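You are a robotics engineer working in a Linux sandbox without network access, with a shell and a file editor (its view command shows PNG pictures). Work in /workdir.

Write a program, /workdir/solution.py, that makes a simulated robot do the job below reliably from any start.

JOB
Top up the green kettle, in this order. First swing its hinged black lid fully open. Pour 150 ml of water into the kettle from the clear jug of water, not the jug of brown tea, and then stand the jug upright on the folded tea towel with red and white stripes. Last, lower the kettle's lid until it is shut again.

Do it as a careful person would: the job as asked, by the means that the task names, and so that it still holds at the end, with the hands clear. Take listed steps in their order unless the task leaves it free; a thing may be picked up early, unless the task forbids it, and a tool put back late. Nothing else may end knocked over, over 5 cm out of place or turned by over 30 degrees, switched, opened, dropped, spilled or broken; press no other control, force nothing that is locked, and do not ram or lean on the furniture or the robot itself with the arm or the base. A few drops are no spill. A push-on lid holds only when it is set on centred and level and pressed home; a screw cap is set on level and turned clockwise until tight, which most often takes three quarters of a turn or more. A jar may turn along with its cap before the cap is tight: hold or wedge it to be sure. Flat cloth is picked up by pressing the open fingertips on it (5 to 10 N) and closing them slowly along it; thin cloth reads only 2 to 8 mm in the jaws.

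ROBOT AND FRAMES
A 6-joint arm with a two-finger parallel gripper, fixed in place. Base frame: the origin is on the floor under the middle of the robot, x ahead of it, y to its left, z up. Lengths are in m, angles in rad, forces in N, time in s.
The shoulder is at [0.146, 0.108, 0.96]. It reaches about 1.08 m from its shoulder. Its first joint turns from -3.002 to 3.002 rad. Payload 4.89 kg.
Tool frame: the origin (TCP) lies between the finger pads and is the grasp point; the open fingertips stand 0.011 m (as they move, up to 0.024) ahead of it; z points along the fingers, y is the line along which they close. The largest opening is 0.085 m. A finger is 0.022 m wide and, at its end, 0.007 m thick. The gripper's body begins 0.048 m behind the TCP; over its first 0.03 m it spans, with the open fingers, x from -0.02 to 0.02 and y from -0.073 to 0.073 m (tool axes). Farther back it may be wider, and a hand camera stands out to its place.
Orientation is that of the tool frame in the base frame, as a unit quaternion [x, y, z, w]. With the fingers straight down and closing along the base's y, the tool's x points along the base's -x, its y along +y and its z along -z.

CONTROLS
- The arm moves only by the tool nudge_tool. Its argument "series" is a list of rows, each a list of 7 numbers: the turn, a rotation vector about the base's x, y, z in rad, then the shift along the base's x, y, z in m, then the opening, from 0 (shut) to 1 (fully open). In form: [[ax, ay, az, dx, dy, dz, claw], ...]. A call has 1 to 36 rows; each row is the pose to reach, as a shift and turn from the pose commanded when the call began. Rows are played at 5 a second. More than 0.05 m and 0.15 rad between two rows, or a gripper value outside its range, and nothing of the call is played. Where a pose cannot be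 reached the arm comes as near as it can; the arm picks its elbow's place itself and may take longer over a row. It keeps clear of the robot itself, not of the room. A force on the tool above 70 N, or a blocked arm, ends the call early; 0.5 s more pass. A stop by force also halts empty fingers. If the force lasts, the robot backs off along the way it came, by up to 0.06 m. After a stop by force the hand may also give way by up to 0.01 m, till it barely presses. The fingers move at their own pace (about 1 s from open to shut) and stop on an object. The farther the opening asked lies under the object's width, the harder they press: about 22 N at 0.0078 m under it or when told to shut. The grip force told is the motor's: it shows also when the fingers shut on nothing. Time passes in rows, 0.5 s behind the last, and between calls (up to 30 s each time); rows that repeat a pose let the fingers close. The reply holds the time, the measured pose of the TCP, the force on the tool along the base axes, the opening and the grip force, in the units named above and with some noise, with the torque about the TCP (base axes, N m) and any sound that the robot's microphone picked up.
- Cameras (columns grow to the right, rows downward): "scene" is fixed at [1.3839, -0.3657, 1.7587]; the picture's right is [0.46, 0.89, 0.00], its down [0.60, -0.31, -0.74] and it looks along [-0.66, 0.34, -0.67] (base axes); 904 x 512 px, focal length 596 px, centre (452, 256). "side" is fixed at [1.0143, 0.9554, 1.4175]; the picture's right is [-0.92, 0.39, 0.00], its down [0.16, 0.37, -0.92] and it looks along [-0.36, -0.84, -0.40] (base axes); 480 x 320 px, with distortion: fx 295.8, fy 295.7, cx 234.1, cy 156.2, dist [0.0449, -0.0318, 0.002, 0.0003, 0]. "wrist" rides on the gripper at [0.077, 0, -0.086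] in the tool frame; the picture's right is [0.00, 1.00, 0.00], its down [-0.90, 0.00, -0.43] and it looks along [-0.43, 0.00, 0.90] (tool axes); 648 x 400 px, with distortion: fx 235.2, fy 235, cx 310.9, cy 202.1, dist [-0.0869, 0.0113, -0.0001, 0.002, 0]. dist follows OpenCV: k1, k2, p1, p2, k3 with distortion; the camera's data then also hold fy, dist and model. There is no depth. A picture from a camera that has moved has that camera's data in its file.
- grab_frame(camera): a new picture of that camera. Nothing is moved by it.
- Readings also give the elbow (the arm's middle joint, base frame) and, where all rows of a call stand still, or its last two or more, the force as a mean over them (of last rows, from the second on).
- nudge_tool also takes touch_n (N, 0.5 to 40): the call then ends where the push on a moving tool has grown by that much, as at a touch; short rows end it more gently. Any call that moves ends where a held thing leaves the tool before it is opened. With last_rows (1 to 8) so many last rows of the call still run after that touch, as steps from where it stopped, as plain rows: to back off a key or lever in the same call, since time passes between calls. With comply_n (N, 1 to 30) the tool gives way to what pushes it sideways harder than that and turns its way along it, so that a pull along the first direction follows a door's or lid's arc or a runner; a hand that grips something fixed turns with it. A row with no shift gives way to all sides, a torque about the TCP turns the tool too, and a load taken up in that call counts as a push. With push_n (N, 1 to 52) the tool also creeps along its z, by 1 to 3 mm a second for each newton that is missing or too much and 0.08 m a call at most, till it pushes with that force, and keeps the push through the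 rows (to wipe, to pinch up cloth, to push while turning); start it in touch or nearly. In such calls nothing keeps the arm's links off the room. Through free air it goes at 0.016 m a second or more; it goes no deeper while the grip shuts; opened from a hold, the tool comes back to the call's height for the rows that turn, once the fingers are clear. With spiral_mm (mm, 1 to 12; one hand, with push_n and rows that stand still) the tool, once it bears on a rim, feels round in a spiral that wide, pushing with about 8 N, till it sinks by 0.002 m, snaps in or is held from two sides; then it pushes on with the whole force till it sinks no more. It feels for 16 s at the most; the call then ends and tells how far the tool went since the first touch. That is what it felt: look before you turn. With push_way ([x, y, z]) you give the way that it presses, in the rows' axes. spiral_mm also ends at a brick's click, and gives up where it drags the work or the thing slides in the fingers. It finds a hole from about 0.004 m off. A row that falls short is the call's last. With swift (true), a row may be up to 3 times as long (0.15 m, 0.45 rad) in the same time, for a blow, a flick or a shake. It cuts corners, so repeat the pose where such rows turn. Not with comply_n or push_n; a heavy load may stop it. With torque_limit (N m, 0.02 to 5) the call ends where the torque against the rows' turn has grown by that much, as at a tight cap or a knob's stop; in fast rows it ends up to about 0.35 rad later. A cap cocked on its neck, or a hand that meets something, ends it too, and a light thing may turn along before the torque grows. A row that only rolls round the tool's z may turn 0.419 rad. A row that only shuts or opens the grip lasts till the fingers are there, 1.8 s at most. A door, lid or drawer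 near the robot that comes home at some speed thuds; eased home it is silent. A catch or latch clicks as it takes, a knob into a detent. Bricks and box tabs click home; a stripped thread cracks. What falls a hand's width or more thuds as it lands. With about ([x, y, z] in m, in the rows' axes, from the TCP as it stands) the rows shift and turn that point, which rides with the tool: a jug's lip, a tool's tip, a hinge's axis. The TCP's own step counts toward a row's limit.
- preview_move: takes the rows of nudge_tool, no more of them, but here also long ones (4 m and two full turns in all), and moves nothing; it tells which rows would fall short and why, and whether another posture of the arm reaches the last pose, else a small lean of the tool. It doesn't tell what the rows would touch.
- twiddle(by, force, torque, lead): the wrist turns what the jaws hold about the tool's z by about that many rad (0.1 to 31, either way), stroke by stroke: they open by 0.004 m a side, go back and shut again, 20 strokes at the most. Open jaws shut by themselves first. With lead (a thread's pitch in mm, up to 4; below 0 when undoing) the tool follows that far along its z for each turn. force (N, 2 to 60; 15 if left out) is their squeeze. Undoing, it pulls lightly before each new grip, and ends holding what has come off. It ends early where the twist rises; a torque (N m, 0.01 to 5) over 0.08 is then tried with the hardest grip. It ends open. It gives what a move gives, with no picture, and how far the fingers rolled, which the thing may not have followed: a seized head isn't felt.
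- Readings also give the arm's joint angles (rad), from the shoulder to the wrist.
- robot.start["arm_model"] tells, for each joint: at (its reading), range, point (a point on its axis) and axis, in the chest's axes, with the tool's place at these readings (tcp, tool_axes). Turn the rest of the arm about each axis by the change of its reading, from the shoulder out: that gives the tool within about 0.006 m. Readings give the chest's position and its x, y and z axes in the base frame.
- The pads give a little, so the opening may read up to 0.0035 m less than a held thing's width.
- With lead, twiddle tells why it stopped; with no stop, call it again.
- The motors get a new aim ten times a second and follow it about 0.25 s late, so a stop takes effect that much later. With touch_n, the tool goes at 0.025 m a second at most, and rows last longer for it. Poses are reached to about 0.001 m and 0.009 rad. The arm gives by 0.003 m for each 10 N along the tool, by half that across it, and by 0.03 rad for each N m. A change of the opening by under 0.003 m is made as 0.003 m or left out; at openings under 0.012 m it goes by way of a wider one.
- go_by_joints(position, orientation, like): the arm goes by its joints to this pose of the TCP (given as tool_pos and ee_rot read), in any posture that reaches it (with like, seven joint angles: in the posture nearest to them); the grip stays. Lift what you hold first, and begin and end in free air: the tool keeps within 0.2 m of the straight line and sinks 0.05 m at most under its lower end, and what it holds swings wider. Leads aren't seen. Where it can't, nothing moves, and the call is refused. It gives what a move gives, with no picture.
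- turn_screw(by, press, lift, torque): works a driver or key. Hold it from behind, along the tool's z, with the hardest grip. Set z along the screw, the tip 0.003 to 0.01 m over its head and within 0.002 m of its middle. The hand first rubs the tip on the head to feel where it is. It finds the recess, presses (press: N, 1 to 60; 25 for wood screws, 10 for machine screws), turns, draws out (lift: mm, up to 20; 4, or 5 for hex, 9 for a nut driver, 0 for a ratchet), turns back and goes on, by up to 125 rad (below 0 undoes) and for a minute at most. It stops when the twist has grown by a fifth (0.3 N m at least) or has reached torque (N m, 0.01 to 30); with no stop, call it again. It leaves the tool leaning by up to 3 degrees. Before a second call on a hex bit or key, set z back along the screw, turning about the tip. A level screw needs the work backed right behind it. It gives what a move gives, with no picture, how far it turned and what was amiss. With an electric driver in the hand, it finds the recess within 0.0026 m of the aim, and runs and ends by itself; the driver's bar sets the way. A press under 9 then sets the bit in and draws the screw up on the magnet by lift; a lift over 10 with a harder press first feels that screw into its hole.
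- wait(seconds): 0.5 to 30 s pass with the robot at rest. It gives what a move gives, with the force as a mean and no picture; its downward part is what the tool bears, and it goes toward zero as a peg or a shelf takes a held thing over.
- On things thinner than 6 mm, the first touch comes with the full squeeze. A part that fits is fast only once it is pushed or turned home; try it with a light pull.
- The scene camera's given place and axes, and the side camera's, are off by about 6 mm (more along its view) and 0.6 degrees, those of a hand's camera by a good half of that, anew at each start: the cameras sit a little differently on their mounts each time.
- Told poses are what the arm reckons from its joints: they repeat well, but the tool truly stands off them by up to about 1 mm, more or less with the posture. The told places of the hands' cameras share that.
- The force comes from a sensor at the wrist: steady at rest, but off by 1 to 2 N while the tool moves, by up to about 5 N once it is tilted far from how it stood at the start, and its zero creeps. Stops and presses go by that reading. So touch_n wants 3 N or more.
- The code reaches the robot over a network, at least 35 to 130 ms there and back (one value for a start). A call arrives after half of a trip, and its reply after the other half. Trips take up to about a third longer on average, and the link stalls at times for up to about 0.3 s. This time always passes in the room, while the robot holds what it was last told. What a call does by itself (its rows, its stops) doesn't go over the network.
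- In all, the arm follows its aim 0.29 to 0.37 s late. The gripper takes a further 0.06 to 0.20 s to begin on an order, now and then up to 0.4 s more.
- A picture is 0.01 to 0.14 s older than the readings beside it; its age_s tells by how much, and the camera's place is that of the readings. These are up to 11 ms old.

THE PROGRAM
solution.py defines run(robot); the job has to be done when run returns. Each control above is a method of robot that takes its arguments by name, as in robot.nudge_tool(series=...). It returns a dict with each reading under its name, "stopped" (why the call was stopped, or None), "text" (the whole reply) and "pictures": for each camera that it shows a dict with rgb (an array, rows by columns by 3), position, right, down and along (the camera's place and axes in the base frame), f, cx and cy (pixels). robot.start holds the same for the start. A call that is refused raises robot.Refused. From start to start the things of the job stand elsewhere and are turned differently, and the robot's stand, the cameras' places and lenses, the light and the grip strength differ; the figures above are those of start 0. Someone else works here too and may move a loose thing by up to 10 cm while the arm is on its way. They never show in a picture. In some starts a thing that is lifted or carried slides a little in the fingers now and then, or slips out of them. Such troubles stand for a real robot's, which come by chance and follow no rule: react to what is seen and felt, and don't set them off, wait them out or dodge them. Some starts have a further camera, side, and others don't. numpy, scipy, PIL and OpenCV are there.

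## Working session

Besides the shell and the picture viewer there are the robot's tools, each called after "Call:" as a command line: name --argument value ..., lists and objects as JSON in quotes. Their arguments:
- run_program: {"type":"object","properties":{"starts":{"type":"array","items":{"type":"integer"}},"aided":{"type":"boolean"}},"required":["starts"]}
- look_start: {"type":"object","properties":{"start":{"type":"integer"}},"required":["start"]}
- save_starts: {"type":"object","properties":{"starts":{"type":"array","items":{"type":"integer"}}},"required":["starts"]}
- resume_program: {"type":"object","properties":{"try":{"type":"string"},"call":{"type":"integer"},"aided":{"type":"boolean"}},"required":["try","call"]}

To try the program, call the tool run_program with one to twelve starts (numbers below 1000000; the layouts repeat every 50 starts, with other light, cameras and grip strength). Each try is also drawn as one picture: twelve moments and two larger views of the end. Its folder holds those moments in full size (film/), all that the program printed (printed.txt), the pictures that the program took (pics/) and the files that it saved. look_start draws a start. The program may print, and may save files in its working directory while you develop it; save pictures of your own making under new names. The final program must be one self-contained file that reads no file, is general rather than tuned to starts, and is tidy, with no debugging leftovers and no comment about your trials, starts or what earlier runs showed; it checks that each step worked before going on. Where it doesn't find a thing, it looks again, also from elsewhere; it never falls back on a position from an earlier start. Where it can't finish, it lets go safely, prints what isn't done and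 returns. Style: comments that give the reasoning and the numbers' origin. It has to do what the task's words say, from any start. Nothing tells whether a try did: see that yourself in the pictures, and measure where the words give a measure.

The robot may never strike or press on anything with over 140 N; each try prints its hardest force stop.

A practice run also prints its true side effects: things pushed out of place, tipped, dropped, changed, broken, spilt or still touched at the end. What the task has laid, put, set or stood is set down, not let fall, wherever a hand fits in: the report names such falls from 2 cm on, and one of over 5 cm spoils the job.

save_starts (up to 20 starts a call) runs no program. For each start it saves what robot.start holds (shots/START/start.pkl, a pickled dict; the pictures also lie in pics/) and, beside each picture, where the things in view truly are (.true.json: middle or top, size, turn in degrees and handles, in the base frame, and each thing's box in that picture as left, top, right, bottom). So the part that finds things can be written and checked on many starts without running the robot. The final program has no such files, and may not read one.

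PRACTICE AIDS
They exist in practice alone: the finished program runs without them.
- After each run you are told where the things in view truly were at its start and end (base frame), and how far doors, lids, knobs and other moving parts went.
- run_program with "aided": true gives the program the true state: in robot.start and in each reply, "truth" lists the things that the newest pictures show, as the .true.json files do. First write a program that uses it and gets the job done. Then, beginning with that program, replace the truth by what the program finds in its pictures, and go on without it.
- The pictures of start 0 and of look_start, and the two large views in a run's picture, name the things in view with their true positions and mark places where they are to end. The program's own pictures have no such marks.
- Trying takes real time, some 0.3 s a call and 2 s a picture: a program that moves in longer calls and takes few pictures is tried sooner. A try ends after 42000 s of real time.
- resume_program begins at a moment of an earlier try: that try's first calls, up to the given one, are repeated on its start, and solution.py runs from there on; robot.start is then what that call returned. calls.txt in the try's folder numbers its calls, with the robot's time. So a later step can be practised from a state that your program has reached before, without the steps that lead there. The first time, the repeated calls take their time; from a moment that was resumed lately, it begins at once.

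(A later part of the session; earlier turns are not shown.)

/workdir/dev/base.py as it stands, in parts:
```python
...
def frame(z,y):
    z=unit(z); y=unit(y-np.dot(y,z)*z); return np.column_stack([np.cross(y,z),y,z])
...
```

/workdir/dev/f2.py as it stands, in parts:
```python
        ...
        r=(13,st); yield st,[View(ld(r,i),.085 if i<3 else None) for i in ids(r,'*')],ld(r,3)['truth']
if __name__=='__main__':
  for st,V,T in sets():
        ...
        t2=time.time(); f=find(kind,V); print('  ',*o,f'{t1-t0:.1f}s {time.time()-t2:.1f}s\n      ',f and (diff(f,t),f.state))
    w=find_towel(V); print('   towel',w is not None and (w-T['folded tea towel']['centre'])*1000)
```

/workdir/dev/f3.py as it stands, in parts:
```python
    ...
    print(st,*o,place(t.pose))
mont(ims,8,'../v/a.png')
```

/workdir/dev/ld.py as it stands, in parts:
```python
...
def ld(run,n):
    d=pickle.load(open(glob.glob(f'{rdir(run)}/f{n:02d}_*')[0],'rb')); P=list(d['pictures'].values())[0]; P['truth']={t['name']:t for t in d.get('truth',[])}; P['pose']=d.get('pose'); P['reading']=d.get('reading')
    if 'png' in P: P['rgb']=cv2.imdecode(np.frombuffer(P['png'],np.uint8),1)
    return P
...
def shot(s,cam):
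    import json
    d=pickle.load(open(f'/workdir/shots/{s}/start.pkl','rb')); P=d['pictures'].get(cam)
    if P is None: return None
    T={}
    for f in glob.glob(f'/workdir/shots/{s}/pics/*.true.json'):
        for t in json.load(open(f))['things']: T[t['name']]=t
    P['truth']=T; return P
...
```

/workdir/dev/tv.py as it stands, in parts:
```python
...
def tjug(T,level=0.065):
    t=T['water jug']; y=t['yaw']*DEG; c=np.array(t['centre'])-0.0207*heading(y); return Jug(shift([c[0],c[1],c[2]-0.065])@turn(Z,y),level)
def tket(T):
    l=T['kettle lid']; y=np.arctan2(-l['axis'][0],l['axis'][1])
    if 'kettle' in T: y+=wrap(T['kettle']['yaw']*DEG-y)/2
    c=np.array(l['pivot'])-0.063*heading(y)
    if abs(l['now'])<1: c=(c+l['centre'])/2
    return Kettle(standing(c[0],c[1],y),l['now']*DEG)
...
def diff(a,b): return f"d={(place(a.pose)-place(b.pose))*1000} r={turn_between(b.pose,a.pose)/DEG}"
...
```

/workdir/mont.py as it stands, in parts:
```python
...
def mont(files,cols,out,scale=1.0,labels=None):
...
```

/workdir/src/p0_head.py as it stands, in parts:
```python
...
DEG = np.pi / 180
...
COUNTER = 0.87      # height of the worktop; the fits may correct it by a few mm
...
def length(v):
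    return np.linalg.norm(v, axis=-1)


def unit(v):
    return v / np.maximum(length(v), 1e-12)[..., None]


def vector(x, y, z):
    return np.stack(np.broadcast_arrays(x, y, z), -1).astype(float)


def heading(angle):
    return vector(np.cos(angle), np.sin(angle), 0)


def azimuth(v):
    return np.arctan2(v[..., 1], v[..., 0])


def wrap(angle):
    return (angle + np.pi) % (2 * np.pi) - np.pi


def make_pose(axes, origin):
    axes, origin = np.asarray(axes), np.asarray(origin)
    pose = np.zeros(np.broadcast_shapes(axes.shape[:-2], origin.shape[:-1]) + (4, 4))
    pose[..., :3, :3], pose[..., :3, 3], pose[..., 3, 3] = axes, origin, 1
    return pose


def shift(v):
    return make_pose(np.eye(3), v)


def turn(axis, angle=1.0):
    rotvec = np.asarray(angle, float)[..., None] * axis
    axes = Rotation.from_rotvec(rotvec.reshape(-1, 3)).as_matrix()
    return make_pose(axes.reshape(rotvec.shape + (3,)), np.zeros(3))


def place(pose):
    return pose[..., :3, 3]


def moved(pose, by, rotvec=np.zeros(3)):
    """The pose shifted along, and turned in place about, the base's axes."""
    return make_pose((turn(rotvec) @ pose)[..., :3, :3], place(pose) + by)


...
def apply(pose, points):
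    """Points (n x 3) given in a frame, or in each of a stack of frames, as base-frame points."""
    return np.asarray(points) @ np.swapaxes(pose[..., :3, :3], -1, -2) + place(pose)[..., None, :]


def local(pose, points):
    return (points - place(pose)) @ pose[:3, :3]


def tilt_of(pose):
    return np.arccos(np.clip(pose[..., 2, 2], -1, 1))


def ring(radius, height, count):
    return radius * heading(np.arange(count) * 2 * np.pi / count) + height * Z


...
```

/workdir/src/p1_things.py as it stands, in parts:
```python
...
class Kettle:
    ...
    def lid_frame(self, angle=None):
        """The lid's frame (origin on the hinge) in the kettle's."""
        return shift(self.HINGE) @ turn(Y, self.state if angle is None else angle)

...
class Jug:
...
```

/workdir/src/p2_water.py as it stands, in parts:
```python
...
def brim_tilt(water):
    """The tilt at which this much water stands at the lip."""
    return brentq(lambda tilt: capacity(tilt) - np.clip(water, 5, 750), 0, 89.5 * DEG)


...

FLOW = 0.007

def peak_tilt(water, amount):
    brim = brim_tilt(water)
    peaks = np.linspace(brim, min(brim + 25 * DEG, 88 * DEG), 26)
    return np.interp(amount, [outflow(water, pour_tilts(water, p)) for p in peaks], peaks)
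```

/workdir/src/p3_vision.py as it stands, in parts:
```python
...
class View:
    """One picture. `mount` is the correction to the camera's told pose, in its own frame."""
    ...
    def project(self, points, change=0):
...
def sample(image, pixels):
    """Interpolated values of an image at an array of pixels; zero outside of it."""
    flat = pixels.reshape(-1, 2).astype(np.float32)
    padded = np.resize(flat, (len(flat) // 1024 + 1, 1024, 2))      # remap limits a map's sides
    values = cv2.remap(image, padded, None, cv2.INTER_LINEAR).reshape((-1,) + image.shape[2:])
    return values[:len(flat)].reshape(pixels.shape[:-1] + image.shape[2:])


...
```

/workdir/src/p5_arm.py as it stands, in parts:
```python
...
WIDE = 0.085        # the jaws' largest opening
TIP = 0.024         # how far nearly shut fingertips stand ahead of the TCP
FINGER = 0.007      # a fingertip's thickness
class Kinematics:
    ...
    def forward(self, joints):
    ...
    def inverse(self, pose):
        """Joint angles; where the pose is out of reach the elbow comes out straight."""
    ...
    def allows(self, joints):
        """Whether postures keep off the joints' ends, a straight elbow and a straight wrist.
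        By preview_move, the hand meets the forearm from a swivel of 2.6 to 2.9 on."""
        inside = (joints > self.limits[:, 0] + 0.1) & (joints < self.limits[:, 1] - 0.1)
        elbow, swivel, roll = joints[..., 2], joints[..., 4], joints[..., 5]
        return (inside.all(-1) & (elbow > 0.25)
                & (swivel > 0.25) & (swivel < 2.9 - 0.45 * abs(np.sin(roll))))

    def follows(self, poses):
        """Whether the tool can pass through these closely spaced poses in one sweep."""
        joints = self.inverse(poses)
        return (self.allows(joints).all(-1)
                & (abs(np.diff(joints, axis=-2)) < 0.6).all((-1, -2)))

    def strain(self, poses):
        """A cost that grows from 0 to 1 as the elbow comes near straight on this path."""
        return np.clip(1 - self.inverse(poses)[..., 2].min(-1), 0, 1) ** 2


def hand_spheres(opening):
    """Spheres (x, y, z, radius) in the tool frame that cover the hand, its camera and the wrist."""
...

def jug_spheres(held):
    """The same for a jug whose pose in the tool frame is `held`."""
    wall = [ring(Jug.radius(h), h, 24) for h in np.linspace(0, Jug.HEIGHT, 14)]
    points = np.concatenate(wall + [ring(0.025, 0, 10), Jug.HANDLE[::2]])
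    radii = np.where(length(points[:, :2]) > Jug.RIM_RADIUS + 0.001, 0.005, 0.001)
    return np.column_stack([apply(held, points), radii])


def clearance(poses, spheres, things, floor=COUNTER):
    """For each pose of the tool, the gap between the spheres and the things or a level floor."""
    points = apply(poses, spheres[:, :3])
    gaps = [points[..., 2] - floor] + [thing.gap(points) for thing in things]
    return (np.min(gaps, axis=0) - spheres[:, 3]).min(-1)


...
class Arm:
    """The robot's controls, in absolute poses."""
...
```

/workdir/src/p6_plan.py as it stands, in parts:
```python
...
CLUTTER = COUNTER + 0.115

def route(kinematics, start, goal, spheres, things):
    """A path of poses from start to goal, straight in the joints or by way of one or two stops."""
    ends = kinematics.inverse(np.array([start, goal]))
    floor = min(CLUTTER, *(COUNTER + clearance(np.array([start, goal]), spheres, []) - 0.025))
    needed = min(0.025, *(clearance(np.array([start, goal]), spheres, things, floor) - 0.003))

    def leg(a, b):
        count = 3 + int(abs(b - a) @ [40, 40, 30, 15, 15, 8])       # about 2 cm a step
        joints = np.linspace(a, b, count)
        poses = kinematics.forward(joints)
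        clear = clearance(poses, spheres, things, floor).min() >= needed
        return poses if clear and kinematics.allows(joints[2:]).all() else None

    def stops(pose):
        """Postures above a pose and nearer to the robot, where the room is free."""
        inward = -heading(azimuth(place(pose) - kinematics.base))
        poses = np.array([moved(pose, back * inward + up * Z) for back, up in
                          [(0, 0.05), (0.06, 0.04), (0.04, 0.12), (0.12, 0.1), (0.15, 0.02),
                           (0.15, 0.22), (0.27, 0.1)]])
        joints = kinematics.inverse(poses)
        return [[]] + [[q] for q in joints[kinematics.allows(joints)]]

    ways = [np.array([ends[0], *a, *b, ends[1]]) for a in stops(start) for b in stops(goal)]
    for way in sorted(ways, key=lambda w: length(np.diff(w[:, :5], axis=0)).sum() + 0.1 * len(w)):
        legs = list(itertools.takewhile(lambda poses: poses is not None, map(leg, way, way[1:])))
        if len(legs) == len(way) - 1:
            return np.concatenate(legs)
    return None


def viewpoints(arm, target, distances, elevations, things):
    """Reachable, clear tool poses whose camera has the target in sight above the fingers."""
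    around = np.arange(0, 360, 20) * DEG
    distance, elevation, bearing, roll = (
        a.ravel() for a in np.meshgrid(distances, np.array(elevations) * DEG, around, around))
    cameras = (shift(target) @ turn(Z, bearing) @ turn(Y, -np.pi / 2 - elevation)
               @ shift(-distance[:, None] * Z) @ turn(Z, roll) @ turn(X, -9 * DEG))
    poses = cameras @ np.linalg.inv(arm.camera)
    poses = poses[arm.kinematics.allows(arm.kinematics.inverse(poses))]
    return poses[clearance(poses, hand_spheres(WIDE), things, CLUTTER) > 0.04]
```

```bash
cd /workdir && sed -i 's/^FLOW = 0.007/FLOW = 0.0095/' src/p2_water.py && python - <<'E'
s=open('src/p6_plan.py').read()
a=s.index("def route("); b=s.index("def viewpoints(")
s=s[:a]+'''def choices(*options):
    """All combinations of the options, as one flat array for each."""
    return [grid.ravel() for grid in np.meshgrid(*options, indexing='ij')]


def degrees(*values):
    return np.array(values) * DEG


def cheapest(paths, costs, kinematics, is_clear):
    """The index of the cheapest path that the arm can follow and that is clear, or None."""
    costs = costs + 2 * kinematics.strain(paths)
    possible = np.flatnonzero(kinematics.follows(paths))
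    return next((i for i in possible[np.argsort(costs[possible])] if is_clear(i)), None)


def route(kinematics, start, goal, spheres, things, held=None):
    """A path of poses from start to goal, straight in the joints or by way of one or two stops.
    A jug that is held at this pose in the tool frame stays upright on the way."""
    both = np.array([start, goal])
    floor = min(CLUTTER, *(COUNTER + clearance(both, spheres, []) - 0.025))
    needed = min(0.025, *(clearance(both, spheres, things, floor) - 0.003))

    def leg(a, b):
        count = 3 + int(abs(b - a) @ [40, 40, 30, 15, 15, 8])       # about 2 cm a step
        poses = kinematics.forward(np.linspace(a, b, count))
        if held is not None:
            jugs = levelled(poses @ held)
            jugs[:, 2, 3] = np.maximum(jugs[:, 2, 3], place(both @ held)[:, 2].min())
            poses = jugs @ np.linalg.inv(held)
        clear = clearance(poses, spheres, things, floor).min() >= needed
        return poses if clear and kinematics.follows(poses[1:-1]) else None

    def stops(pose):
        """Postures above a pose and nearer to the robot, where the room is free."""
        poses = np.array([moved(pose, back * kinematics.inward(pose) + up * Z) for back, up in
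                          [(0, 0.05), (0.06, 0.04), (0.04, 0.12), (0.12, 0.1), (0.15, 0.02),
                           (0.15, 0.22), (0.27, 0.1)]])
        joints = kinematics.inverse(poses)
        return [[]] + [[q] for q in joints[kinematics.allows(joints)]]

    first, last = kinematics.inverse(both)
    ways = [np.array([first, *a, *b, last]) for a in stops(start) for b in stops(goal)]
    for way in sorted(ways, key=lambda w: length(np.diff(w[:, :5], axis=0)).sum() + 0.1 * len(w)):
        legs = list(itertools.takewhile(lambda poses: poses is not None, map(leg, way, way[1:])))
        if len(legs) == len(way) - 1:
            return np.concatenate(legs + [[goal]])
    return None


def viewpoints(arm, target, distances, elevations, things):
    """Reachable, clear tool poses whose camera has the target in sight above the fingers."""
    around = np.arange(0, 360, 20) * DEG
    distance, elevation, bearing, roll = choices(distances, elevations, around, around)
    cameras = (shift(target) @ turn(Z, bearing) @ turn(Y, -np.pi / 2 - elevation)
               @ shift(-distance[:, None] * Z) @ turn(Z, roll) @ turn(X, -9 * DEG))
    poses = cameras @ np.linalg.inv(arm.camera)
    poses = poses[arm.kinematics.allows(arm.kinematics.inverse(poses))]
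    return poses[clearance(poses, hand_spheres(WIDE), things, CLUTTER) > 0.045]


@dataclass
class Stroke:
    """A way to swing the lid. The first and last two poses lead in and out."""
    poses: np.ndarray
    angles: np.ndarray      # the lid's, for each pose
    opening: float          # of the jaws on the way in; a stroke with shut jaws only pushes


def best_stroke(arm, kettle, things, touching, apart, angles, costs, opening):
    """Choose among arcs of poses in the kettle's frame. `apart` is the way off the lid."""
    beside = moved(touching[:, [0, -1]], apart)
    away = beside @ shift(-0.045 * Z)
    paths = kettle.pose @ np.concatenate(
        [away[:, :1], beside[:, :1], touching, beside[:, 1:], away[:, 1:]], 1)
    angles, spheres = np.pad(angles, 2, 'edge'), hand_spheres(opening)
    if opening == 0:
        spheres[spheres[:, 3] < 0.005, 3] = 0       # the fingertips are meant to touch

    def is_clear(i):
        return (clearance(paths[i], spheres, things, CLUTTER).min() > 0.025 and all(
            clearance(pose, spheres, [replace(kettle, state=angle)]) > 0.002
            for pose, angle in zip(paths[i][::-1], angles[::-1])))

    costs = costs + 0.03 * length(arm.kinematics.inverse(paths[:, 0]) - arm.joints())
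    best = cheapest(paths, costs, arm.kinematics, is_clear)
    return None if best is None else Stroke(paths[best], angles, opening)


def holding_stroke(arm, kettle, things, target):
    """Swing the lid with the bar of its loop pinched. The round bar may roll in the jaws, so the
    hand need not turn as far as the lid does."""
    pitches = degrees(-62, -50, -35, -20, 0, 20, 35, 50, 62)
    flip, lean, first, last = choices([0, np.pi], degrees(-28, -14, 0, 14, 28), pitches, pitches)
    angles = np.linspace(kettle.state, target, 20)
    over_bar = make_pose(np.column_stack([Y, X, -Z]), np.zeros(3))
    hand = over_bar @ turn(Z, flip) @ turn(Y, lean) @ shift(-0.012 * Z)
    poses = (kettle.lid_frame(angles) @ shift(Kettle.BAR)
             @ turn(Y, np.linspace(first, last, len(angles), axis=1)) @ hand[:, None])
    costs = 0.25 * (first ** 2 + last ** 2) + 0.1 * abs(last - first) + 1.5 * lean ** 2
    costs += 2 * np.maximum(np.maximum(first + angles[0], last + angles[-1]) - 65 * DEG, 0)
    return best_stroke(arm, kettle, things, poses, np.zeros(3), angles, costs, 0.024)


def pushing_stroke(arm, kettle, things, target):
    """Swing a partly open lid with shut fingers, where its loop has swung out of reach: up by
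    its underside, or down by hooking over its edge."""
    slopes = np.arange(0, 71, 10) * DEG
    bearing, roll, first, last = choices(np.arange(-60, 61, 15) * DEG, degrees(0, 90, 180, 270),
                                         slopes, slopes)
    angles = np.linspace(kettle.state, target, 12)
    side, face, lever = ((-1, Kettle.LID_UNDER, 0.104) if target > kettle.state
                         else (1, Kettle.LID_TOP, 0.113))
    lids = kettle.lid_frame(angles)
    slope = np.linspace(first, last, len(angles), axis=1)
    poses = (shift(place(lids @ shift(-lever * X))) @ turn(Z, bearing)[:, None]
             @ turn(Y, np.pi / 2 + slope) @ turn(Z, np.pi + roll)[:, None] @ shift(-TIP * Z))
    # Back the fingers out of the lid, along its normal, until their edges only just touch it.
    edges = vector(*choices([-0.011, 0, 0.011], [-FINGER, FINGER], TIP - np.arange(0, 0.04, 0.002)))
    on_lid = apply(np.linalg.inv(lids) @ poses, edges) + Kettle.HINGE[0] * X
    depth = np.where(length(on_lid[..., :2]) < Kettle.LID_RADIUS, side * (face - on_lid[..., 2]), 0)
    normals = side * lids[:, :3, 2]
    poses = moved(poses, depth.max(-1)[..., None] * normals)
    askew = abs((poses[..., :3, 2] * normals).sum(-1))      # 1 where the fingers point at the face
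    costs = (0.5 * bearing ** 2 + 0.3 * (roll != 0) + 0.3 * abs(last - first)
             + (1 - askew.min(1) if side < 0 else askew.max(1)))
    return best_stroke(arm, kettle, things, poses, 0.012 * normals[[0, -1]], angles, costs, 0.0)


def lid_stroke(arm, kettle, things, target):
    """The next stroke toward the target: by the loop as far as that is in reach, else a push."""
    stroke = holding_stroke(arm, kettle, things, target)
    opening = target > kettle.state
    if stroke is None and opening and kettle.state > 15 * DEG:
        stroke = pushing_stroke(arm, kettle, things, target)
    now, then = (holding_stroke, pushing_stroke) if opening else (pushing_stroke, holding_stroke)
    for handover in degrees(60, 52, 44, 36, 28, 20):
        if stroke is None and (handover - kettle.state) * (1 if opening else -1) > 5 * DEG:
            spare = -3 * DEG if opening else 6 * DEG        # the first stroke may fall short
            if then(arm, replace(kettle, state=handover + spare), things, target):
                stroke = now(arm, kettle, things, handover)
    return stroke


def wall_grasp(around, mirror, lean):
    """The tool's pose in the jug's frame, with the jaws astride the wall. They follow its taper
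    and reach 0.032 m down it. A lean about the jaws' line, away from the camera, adds reach."""
    astride = make_pose(np.column_stack([mirror * Y, mirror * X, -Z]), np.zeros(3))
    return (turn(Z, around) @ shift([0.0493, 0, 0.122]) @ turn(Y, 0.07) @ astride @ turn(Y, lean))


def lifting_paths(kinematics, grasps, height):
    """From each grasp 0.02 m straight up, then to this height and, where the arm's reach calls
    for it, toward the robot. The paths' second axis runs over how far toward it."""
    back = np.array([0, 0.1, 0.25, 0.5, 0.8])[:, None, None] * height
    share = np.array([0, 0, 0.33, 0.67, 1])[:, None]
    rise = np.array([0, 0.02, 0.02, 0.02, 0.02])[:, None] + share * (height - 0.02)
    inward = kinematics.inward(grasps)[:, None, None]
    return moved(grasps[:, None, None], share * back * inward + rise * Z)


def plan_stand(kinematics, spots, costs, held, things):
    """Among poses for the standing jug, the best from which it can be lifted and from which the
    open hand can leave. Returns the jug's path up, the empty hand's and the cost, or None."""
    grasps, spheres = spots @ np.linalg.inv(held), load_spheres(held)
    lifts = lifting_paths(kinematics, grasps, CLUTTER + 0.02 - place(spots)[0, 2])
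    exits = lifting_paths(kinematics, grasps, 0.05)[:, :3]
    can_lift, can_exit = kinematics.follows(lifts), kinematics.follows(exits)
    each = np.arange(len(spots))
    lifts, exits = lifts[each, can_lift.argmax(1)], exits[each, can_exit.argmax(1)]
    costs = costs + 0.1 * can_lift.argmax(1) + 0.3 * can_exit.argmax(1)
    best = cheapest(exits, costs, kinematics, lambda i: can_lift[i].any() and min(
        clearance(lifts[i], spheres, things, 0).min(),
        clearance(exits[i], hand_spheres(ASTRIDE), things, 0).min()) > 0.008)
    return None if best is None else (lifts[best], exits[best], costs[best])


def plan_towel(kinematics, towel, held, things):
    """The jug's foot leaves 0.037 m of the towel all round, so it may stand a little off its
    middle. Its handle had best point to the worktop's free front."""
    yaw, nearer = choices(np.arange(0, 360, 10) * DEG, [0, 0.012, 0.024])
    spots = shift(towel + nearer[:, None] * kinematics.inward(shift(towel))) @ turn(Z, yaw)
    return plan_stand(kinematics, spots, 25 * nearer + 0.1 * np.cos(yaw), held, things)


@dataclass
class Pour:
    """How the jug comes to the kettle as it tilts. The fields may be columns of choices."""
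    bearing: float      # the way that the water runs
    beyond: float       # of the lip past the middle of the kettle's mouth
    gap: float          # between the jug's wall and the kettle's rim
    start: np.ndarray   # the upright jug's lip, from the middle of the mouth
    arrival: float      # the tilt from which on the lip is over the mouth

    def poses(self, kettle, held, tilts):
        """The tool's poses for these tilts. The lip is the part of the rim opposite the jaws."""
        # The wall slopes down behind the lip by 90 degrees less the tilt and its 4 of taper.
        slope = np.maximum(86 * DEG - np.maximum(tilts, self.arrival), 0)
        height = (Kettle.MOUTH_RADIUS + self.beyond) * np.tan(slope) + self.gap / np.cos(slope)
        over = np.asarray(self.beyond)[..., None] * heading(self.bearing) + height[..., None] * Z
        share = np.minimum(tilts / self.arrival, 1)[..., None]
        lips = place(kettle.pose) + Kettle.HEIGHT * Z + share * over + (1 - share) * self.start
        tool = np.linalg.inv(held)
        return (shift(lips) @ turn(Z, self.bearing) @ turn(Y, tilts)
                @ shift([-Jug.RIM_RADIUS, 0, -Jug.HEIGHT])
                @ turn(Z, np.pi - azimuth(place(tool))) @ tool)


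def plan_pour(kinematics, kettle, held, water, amount, near):
    """The best way to pour that begins near these joint angles, and its cost, or None."""
    arrival = brim_tilt(water) - 3 * DEG
    tilts = np.r_[np.linspace(0, arrival, 9),
                  np.linspace(arrival, peak_tilt(water, amount) + 3 * DEG, 5)[1:]]
    bearing, beyond, gap, aside, away = (column[:, None] for column in choices(
        np.arange(0, 360, 10) * DEG, [BEYOND, BEYOND - 0.012], [0.012, 0.024],
        degrees(-60, -30, 0, 30, 60), [0.11, 0.16]))
    start = away[..., None] * heading(bearing + np.pi + aside) + 0.075 * Z
    paths = Pour(bearing, beyond, gap, start, arrival).poses(kettle, held, tilts)
    costs = (50 * (BEYOND - beyond) + 40 * gap + 0.2 * abs(aside) + away)[:, 0]
    costs += 0.04 * length(kinematics.inverse(paths[:, 0]) - near)
    spheres = load_spheres(held)
    needed = np.interp(tilts, [0, arrival], [0.03, 0.009])

    def is_clear(i):
        # Tall things stand at the back, so behind the kettle nothing goes below its top.
        points = apply(paths[i], spheres[:, :3]) - place(kettle.pose)
        low_behind = (points[..., 0] > 0.085) & (points[..., 2] - spheres[:, 3] < 0.215)
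        return not low_behind.any() and (clearance(paths[i], spheres, [kettle]) > needed).all()

    i = cheapest(paths, costs, kinematics, is_clear)
    if i is None:
        return None
    return (Pour(bearing[i], beyond[i], gap[i], start[i], arrival),
            costs[i] + 2 * kinematics.strain(paths[i]))


BEYOND = 0.006


def plan_grasp(arm, jug, kettle, towel, water, amount):
    """The grasp that serves best for lifting, pouring this amount and setting down. Returns the
    jug's pose in the tool frame, the jug's path up and the empty hand's, or None."""
    plans = []
    for lean in degrees(0, 18, 32):
        for around, mirror in zip(*choices(degrees(40, 70, 100, 125, -40, -70, -100, -125), [1, -1])):
            held = np.linalg.inv(wall_grasp(around, mirror, lean))
            pick = plan_stand(arm.kinematics, jug.pose[None], np.zeros(1), held, [kettle])
            put = pick and plan_towel(arm.kinematics, towel, held, [kettle])
            pour = put and (plan_pour(arm.kinematics, kettle, held, water, amount,
                                      arm.kinematics.inverse(pick[0][-1])) if amount else (None, 0))
            if pour:
                cost = (pick[2] + arm.kinematics.strain(pick[1]) + put[2] + pour[1]
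                        + 0.2 * (abs(around) - 75 * DEG) ** 2)
                plans.append((cost, held, pick[0], pick[1]))
        if plans:
            return min(plans, key=lambda plan: plan[0])[1:]
    return None


'''
open('src/p6_plan.py','w').write(s)
s=open('src/p5_arm.py').read()
s=s.replace('''    def strain(self, poses):''','''    def inward(self, pose):
        return -heading(azimuth(place(pose) - self.base))

    def strain(self, poses):''')
s=s.replace('''def jug_spheres(held):
    """The same for a jug whose pose in the tool frame is `held`."""''','''def load_spheres(held):
    """The same for the hand with a jug whose pose in the tool frame is `held`."""''')
s=s.replace("    return np.column_stack([apply(held, points), radii])","    return np.concatenate([np.column_stack([apply(held, points), radii]), hand_spheres(0.006)])")
s=s.replace("TIP = 0.024 ","ASTRIDE = 0.036     # the opening with which the jaws go over the jug's wall\nTIP = 0.024 ")
open('src/p5_arm.py','w').write(s)
s=open('src/p0_head.py').read()
s=s.replace('''def ring(radius''','''def levelled(pose):
    """The pose turned in place, by the shortest way, until its z is up."""
    return moved(pose, 0, unit(np.cross(pose[..., :3, 2], Z)) * tilt_of(pose)[..., None])


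def ring(radius''')
open('src/p0_head.py','w').write(s)
E
cd dev; cat > pl1.py <<'E'
from tv import *
import time
np.set_printoptions(precision=2)
def layout(s):
    d=pickle.load(open(f'/workdir/shots/{s}/start.pkl','rb')); arm=Arm(types.SimpleNamespace(start=d)); T=shot(s,'scene')['truth']
    return arm,tket(T),tjug(T),np.array(T['folded tea towel']['centre'])+.009*Z
def lidseq(arm,k,j,target):
    o=[]
    for n in range(3):
        t=time.time(); st=lid_stroke(arm,k,[j],target)
        if st is None: o.append('FAIL'); break
        z=local(k.pose,st.poses[[2,-3],:3,2]+place(k.pose))
        o.append(f"{'hold' if st.opening else 'push'}>{st.angles[-1]/DEG:.0f}(el{np.arcsin(-z[:,2])/DEG} e{arm.kinematics.inverse(st.poses)[:,2].min():.2f} {time.time()-t:.1f}s)"); k=replace(k,state=st.angles[-1])
        if st.angles[-1]==target: break
    return ' '.join(o)
def jugseq(arm,k,j,tw,w):
    t=time.time(); k=replace(k,state=95*DEG); g=plan_grasp(arm,j,k,tw,w,150)
    if g is None: return f'{w} FAIL {time.time()-t:.1f}s'
    K=arm.kinematics; held,lift,ex=g; p,c=plan_pour(K,k,held,w,150,K.inverse(lift[-1])); put=plan_towel(K,tw,held,[k]); tl=np.linalg.inv(held)
    s0=p.poses(k,held,np.zeros(1))[0]; r1=route(K,lift[-1],s0,load_spheres(held),[k],held); r2=route(K,s0,put[0][-1],load_spheres(held),[k],held)
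    return f"{w} around {azimuth(place(tl))/DEG:.0f} lean {np.arccos(-tl[2,2])/DEG:.0f} bearing {p.bearing[0]/DEG:.0f} bey {p.beyond[0]:.3f} gap {p.gap[0]} start {p.start[0]} c {c:.2f} off {length(place(put[0][0]@held)-tw):.3f} routes {'FAIL' if r1 is None else len(r1)} {'FAIL' if r2 is None else len(r2)} {time.time()-t:.1f}s"
if __name__=='__main__':
  for s in range(20):
    arm,k,j,tw=layout(s); b=arm.kinematics.base
    print(s,f'rk {length((place(k.pose)-b)[:2]):.2f} rel yaw {wrap(azimuth(k.pose[:3,0])-azimuth(place(k.pose)-b))/DEG:.0f} rj {length((place(j.pose)-b)[:2]):.2f} rt {length((tw-b)[:2]):.2f}')
    print('   ',lidseq(arm,k,j,97*DEG),'|',lidseq(arm,replace(k,state=95*DEG),Jug(shift(tw)),-1.5*DEG))
    for w in (320,480): print('   ',jugseq(arm,k,j,tw,w))
E
python pl1.py
```

```text
0 rk 0.83 rel yaw 156 rj 0.83 rt 0.87
    hold>97(el[55. 28.] e1.13 0.0s) | hold>-2(el[30.  56.5] e1.11 0.0s)
    320 FAIL 1.8s
    480 around -70 lean 18 bearing 60 bey 0.006 gap 0.012 start [-0.06 -0.1   0.07] c 1.06 off 0.000 routes 215 220 3.5s
1 rk 0.66 rel yaw 0 rj 0.67 rt 0.72
    hold>60(el[90. 88.] e0.74 0.3s) push>97(el[-0. -0.] e1.95 0.2s) | push>60(el[70. 70.] e0.94 0.2s) hold>-2(el[88.  68.5] e0.74 0.0s)
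    320 around -40 lean 4 bearing 70 bey 0.006 gap 0.012 start [-0.05 -0.15  0.07] c 0.71 off 0.000 routes 87 134 1.6s
    480 around -70 lean 4 bearing 50 bey 0.006 gap 0.012 start [-0.07 -0.08  0.07] c 0.69 off 0.000 routes 79 120 1.6s
2 rk 0.82 rel yaw -177 rj 0.83 rt 0.91
    hold>97(el[70. 28.] e0.89 0.0s) | hold>-2(el[30.  71.5] e0.84 0.0s)
    320 FAIL 1.3s
    480 around -70 lean 18 bearing 90 bey 0.006 gap 0.012 start [-0.   -0.11  0.07] c 0.85 off 0.000 routes 90 FAIL 1.7s
3 rk 0.70 rel yaw -84 rj 0.77 rt 0.89
    hold>97(el[62.   24.49] e1.09 0.0s) | hold>-2(el[43.32 64.53] e0.74 0.0s)
    320 FAIL 5.9s
    480 around 40 lean 4 bearing 270 bey -0.006 gap 0.024 start [0.   0.16 0.07] c 2.73 off 0.000 routes 75 87 4.6s
4 rk 0.72 rel yaw 164 rj 0.69 rt 0.87
    hold>97(el[70. 28.] e1.28 0.0s) | hold>-2(el[30.  71.5] e1.25 0.0s)
    320 around 40 lean 4 bearing 80 bey 0.006 gap 0.012 start [-0.1  -0.12  0.07] c 0.79 off 0.000 routes 116 205 2.2s
    480 around 40 lean 4 bearing 70 bey 0.006 gap 0.012 start [-0.04 -0.1   0.07] c 0.76 off 0.000 routes 125 196 2.0s
5 rk 0.67 rel yaw -10 rj 0.75 rt 0.90
    hold>60(el[nan 88.] e0.70 0.3s) push>97(el[-0. -0.] e1.91 0.2s) | push>60(el[70. 70.] e0.86 0.2s) hold>-2(el[88.  68.5] e0.70 0.0s)
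    320 around 40 lean 4 bearing 250 bey 0.006 gap 0.012 start [-0.03  0.16  0.07] c 0.77 off 0.012 routes 27 86 1.2s
    480 around 70 lean 4 bearing 70 bey 0.006 gap 0.012 start [-0.04 -0.1   0.07] c 0.71 off 0.012 routes 110 150 1.6s
6 rk 0.73 rel yaw -73 rj 0.67 rt 0.84
    hold>97(el[62.   37.03] e0.74 0.0s) | hold>-2(el[38.63 55.24] e0.77 0.0s)
    320 around -70 lean 32 bearing 270 bey -0.006 gap 0.024 start [0.   0.16 0.07] c 1.81 off 0.000 routes 64 FAIL 7.3s
    480 around -70 lean 18 bearing 280 bey 0.006 gap 0.024 start [-0.03  0.16  0.07] c 1.94 off 0.000 routes 42 79 6.5s
7 rk 0.66 rel yaw 64 rj 0.60 rt 0.85
    hold>97(el[56.07 37.03] e0.90 0.0s) | hold>-2(el[38.63 55.24] e0.92 0.0s)
    320 around -70 lean 4 bearing 100 bey 0.006 gap 0.012 start [-0.05 -0.15  0.07] c 1.33 off 0.000 routes 120 199 1.8s
    480 around 70 lean 4 bearing 70 bey 0.006 gap 0.012 start [-0.04 -0.1   0.07] c 0.70 off 0.000 routes 120 143 1.4s
8 rk 0.68 rel yaw 10 rj 0.72 rt 0.73
    hold>60(el[76.   75.86] e0.73 0.3s) push>97(el[10. 10.] e1.81 0.2s) | push>60(el[70. 70.] e0.84 0.2s) hold>-2(el[75.86 64.53] e0.73 0.0s)
    320 around 70 lean 4 bearing 80 bey 0.006 gap 0.012 start [-0.03 -0.16  0.07] c 0.80 off 0.000 routes 79 108 1.1s
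    480 around 70 lean 4 bearing 70 bey 0.006 gap 0.012 start [-0.04 -0.1   0.07] c 0.67 off 0.000 routes 86 91 1.1s
9 rk 0.69 rel yaw -58 rj 0.78 rt 0.85
    hold>97(el[62.   46.32] e0.51 0.0s) | hold>-2(el[47.77 55.24] e0.57 0.0s)
    320 around -70 lean 32 bearing 270 bey -0.006 gap 0.024 start [0.   0.16 0.07] c 1.75 off 0.000 routes 51 FAIL 6.7s
    480 around -70 lean 4 bearing 250 bey 0.006 gap 0.024 start [-0.03  0.16  0.07] c 1.45 off 0.000 routes 60 84 3.5s
10 rk 0.75 rel yaw 102 rj 0.63 rt 0.73
    hold>97(el[76.  27.1] e1.05 0.0s) | hold>-2(el[29.02 75.92] e1.04 0.0s)
    320 around 70 lean 18 bearing 100 bey -0.006 gap 0.024 start [-0.05 -0.15  0.07] c 2.59 off 0.000 routes 113 241 3.7s
    480 around 70 lean 4 bearing 70 bey 0.006 gap 0.024 start [-0.12 -0.1   0.07] c 1.80 off 0.000 routes 75 102 2.2s
11 rk 0.74 rel yaw -48 rj 0.75 rt 0.88
    hold>60(el[65.75 75.86] e0.73 0.3s) push>97(el[10. 10.] e1.46 0.2s) | push>60(el[60. 60.] e0.94 0.2s) hold>-2(el[75.86 64.53] e0.73 0.0s)
    320 around -70 lean 18 bearing 270 bey -0.006 gap 0.024 start [0.   0.16 0.07] c 2.52 off 0.000 routes 23 86 3.3s
    480 around -70 lean 4 bearing 250 bey 0.006 gap 0.012 start [-0.03  0.16  0.07] c 1.31 off 0.000 routes 20 95 2.4s
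12 rk 0.66 rel yaw 37 rj 0.67 rt 0.79
    hold>60(el[76.   75.86] e1.01 0.3s) push>97(el[10. 10.] e1.84 0.2s) | push>60(el[70. 70.] e0.90 0.2s) hold>-2(el[75.86 64.53] e1.01 0.0s)
    320 around 70 lean 4 bearing 70 bey 0.006 gap 0.012 start [-0.12 -0.1   0.07] c 0.81 off 0.000 routes 107 123 1.5s
    480 around -70 lean 4 bearing 60 bey 0.006 gap 0.012 start [-0.06 -0.1   0.07] c 0.64 off 0.000 routes 95 154 1.5s
13 rk 0.73 rel yaw -145 rj 0.63 rt 0.73
    hold>97(el[70. 28.] e1.18 0.0s) | hold>-2(el[30.  71.5] e1.15 0.0s)
    320 around 70 lean 18 bearing 270 bey -0.006 gap 0.024 start [0.   0.11 0.07] c 2.62 off 0.000 routes 35 90 3.4s
    480 around -70 lean 4 bearing 250 bey 0.006 gap 0.012 start [-0.03  0.16  0.07] c 1.37 off 0.000 routes 33 50 2.7s
14 rk 0.75 rel yaw -71 rj 0.77 rt 0.74
    hold>97(el[62.   46.32] e0.68 0.0s) | hold>-2(el[47.77 55.24] e0.71 0.0s)
    320 around -40 lean 32 bearing 270 bey -0.006 gap 0.024 start [0.   0.16 0.07] c 1.73 off 0.000 routes 21 28 2.4s
    480 around -125 lean 18 bearing 280 bey -0.006 gap 0.024 start [-0.03  0.16  0.07] c 2.96 off 0.000 routes 132 118 3.0s
15 rk 0.77 rel yaw -177 rj 0.72 rt 0.78
    hold>97(el[70. 28.] e1.11 0.0s) | hold>-2(el[30.  71.5] e1.08 0.0s)
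    320 around 40 lean 4 bearing 70 bey 0.006 gap 0.024 start [-0.04 -0.1   0.07] c 2.14 off 0.000 routes 152 163 1.6s
    480 around -70 lean 4 bearing 70 bey 0.006 gap 0.012 start [-0.04 -0.1   0.07] c 1.60 off 0.000 routes 165 194 2.2s
16 rk 0.61 rel yaw 85 rj 0.60 rt 0.86
    hold>97(el[70. 28.] e0.80 0.0s) | hold>-2(el[30.  68.5] e0.82 0.0s)
    320 around 70 lean 18 bearing 110 bey 0.006 gap 0.012 start [-0.03 -0.16  0.07] c 0.86 off 0.000 routes 150 FAIL 11.5s
    480 around 70 lean 4 bearing 40 bey 0.006 gap 0.012 start [-0.08 -0.07  0.07] c 0.86 off 0.000 routes 110 236 2.5s
17 rk 0.64 rel yaw -173 rj 0.66 rt 0.84
    hold>97(el[90. 28.] e1.08 0.0s) | hold>-2(el[30.  88.5] e1.05 0.0s)
    320 around 70 lean 4 bearing 270 bey 0.006 gap 0.012 start [0.   0.16 0.07] c 0.73 off 0.000 routes 27 62 2.1s
    480 around 70 lean 4 bearing 270 bey 0.006 gap 0.012 start [0.   0.11 0.07] c 0.64 off 0.000 routes 24 68 1.9s
18 rk 0.77 rel yaw -82 rj 0.65 rt 0.85
    hold>97(el[56.07 24.49] e0.81 0.0s) | hold>-2(el[26.2  55.24] e0.84 0.0s)
    320 FAIL 4.7s
    480 around 100 lean 18 bearing 280 bey 0.006 gap 0.024 start [-0.03  0.16  0.07] c 1.87 off 0.000 routes 21 71 4.3s
19 rk 0.77 rel yaw 102 rj 0.76 rt 0.78
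    hold>97(el[76.  27.1] e0.98 0.0s) | hold>-2(el[29.02 75.92] e0.98 0.0s)
    320 around -70 lean 32 bearing 80 bey -0.006 gap 0.024 start [-0.03 -0.16  0.07] c 1.88 off 0.000 routes 133 229 5.0s
    480 around -70 lean 4 bearing 60 bey -0.006 gap 0.024 start [-0.08 -0.14  0.07] c 2.62 off 0.000 routes 157 193 2.2s/workdir/dev/pl1.py:13: RuntimeWarning: invalid value encountered in arcsin
  o.append(f"{'hold' if st.opening else 'push'}>{st.angles[-1]/DEG:.0f}(el{np.arcsin(-z[:,2])/DEG} e{arm.kinematics.inverse(st.poses)[:,2].min():.2f} {time.time()-t:.1f}s)"); k=replace(k,state=st.angles[-1])
```

```bash
cd /workdir/dev; cat > m1.py <<'E'
from tv import *
Pm,R=pickle.load(open('ba.pkl','rb'))
ims=[]
r=(12,8); mt=R[8][3]
for z in (0.87,0.985,1.07):
  for i in (1,4,10):
    v=View(ld(r,i),.085,mt)
    x,y=np.meshgrid(np.arange(1.3,.55,-.002),np.arange(.3,-.8,-.002),indexing='ij')
    im=np.clip(sample(v.rgb,v.project(vector(x,y,z)))[...,::-1]**.7*220,0,255).astype(np.uint8).copy()
    for a in np.arange(.6,1.31,.1):
        cv2.putText(im,f'{a:.1f}',(0,int((1.3-a)/.002)),0,.4,(0,255,255),1)
        for b in np.arange(-.8,.31,.1): cv2.circle(im,(int((.3-b)/.002),int((1.3-a)/.002)),2,(255,0,0),-1); cv2.putText(im,f'{b:.1f}',(int((.3-b)/.002)-10,370),0,.4,(0,255,255),1)
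    ims.append(im)
mont(ims,3,'../v/a.png')
E
python m1.py
```

```text
(no output)
```

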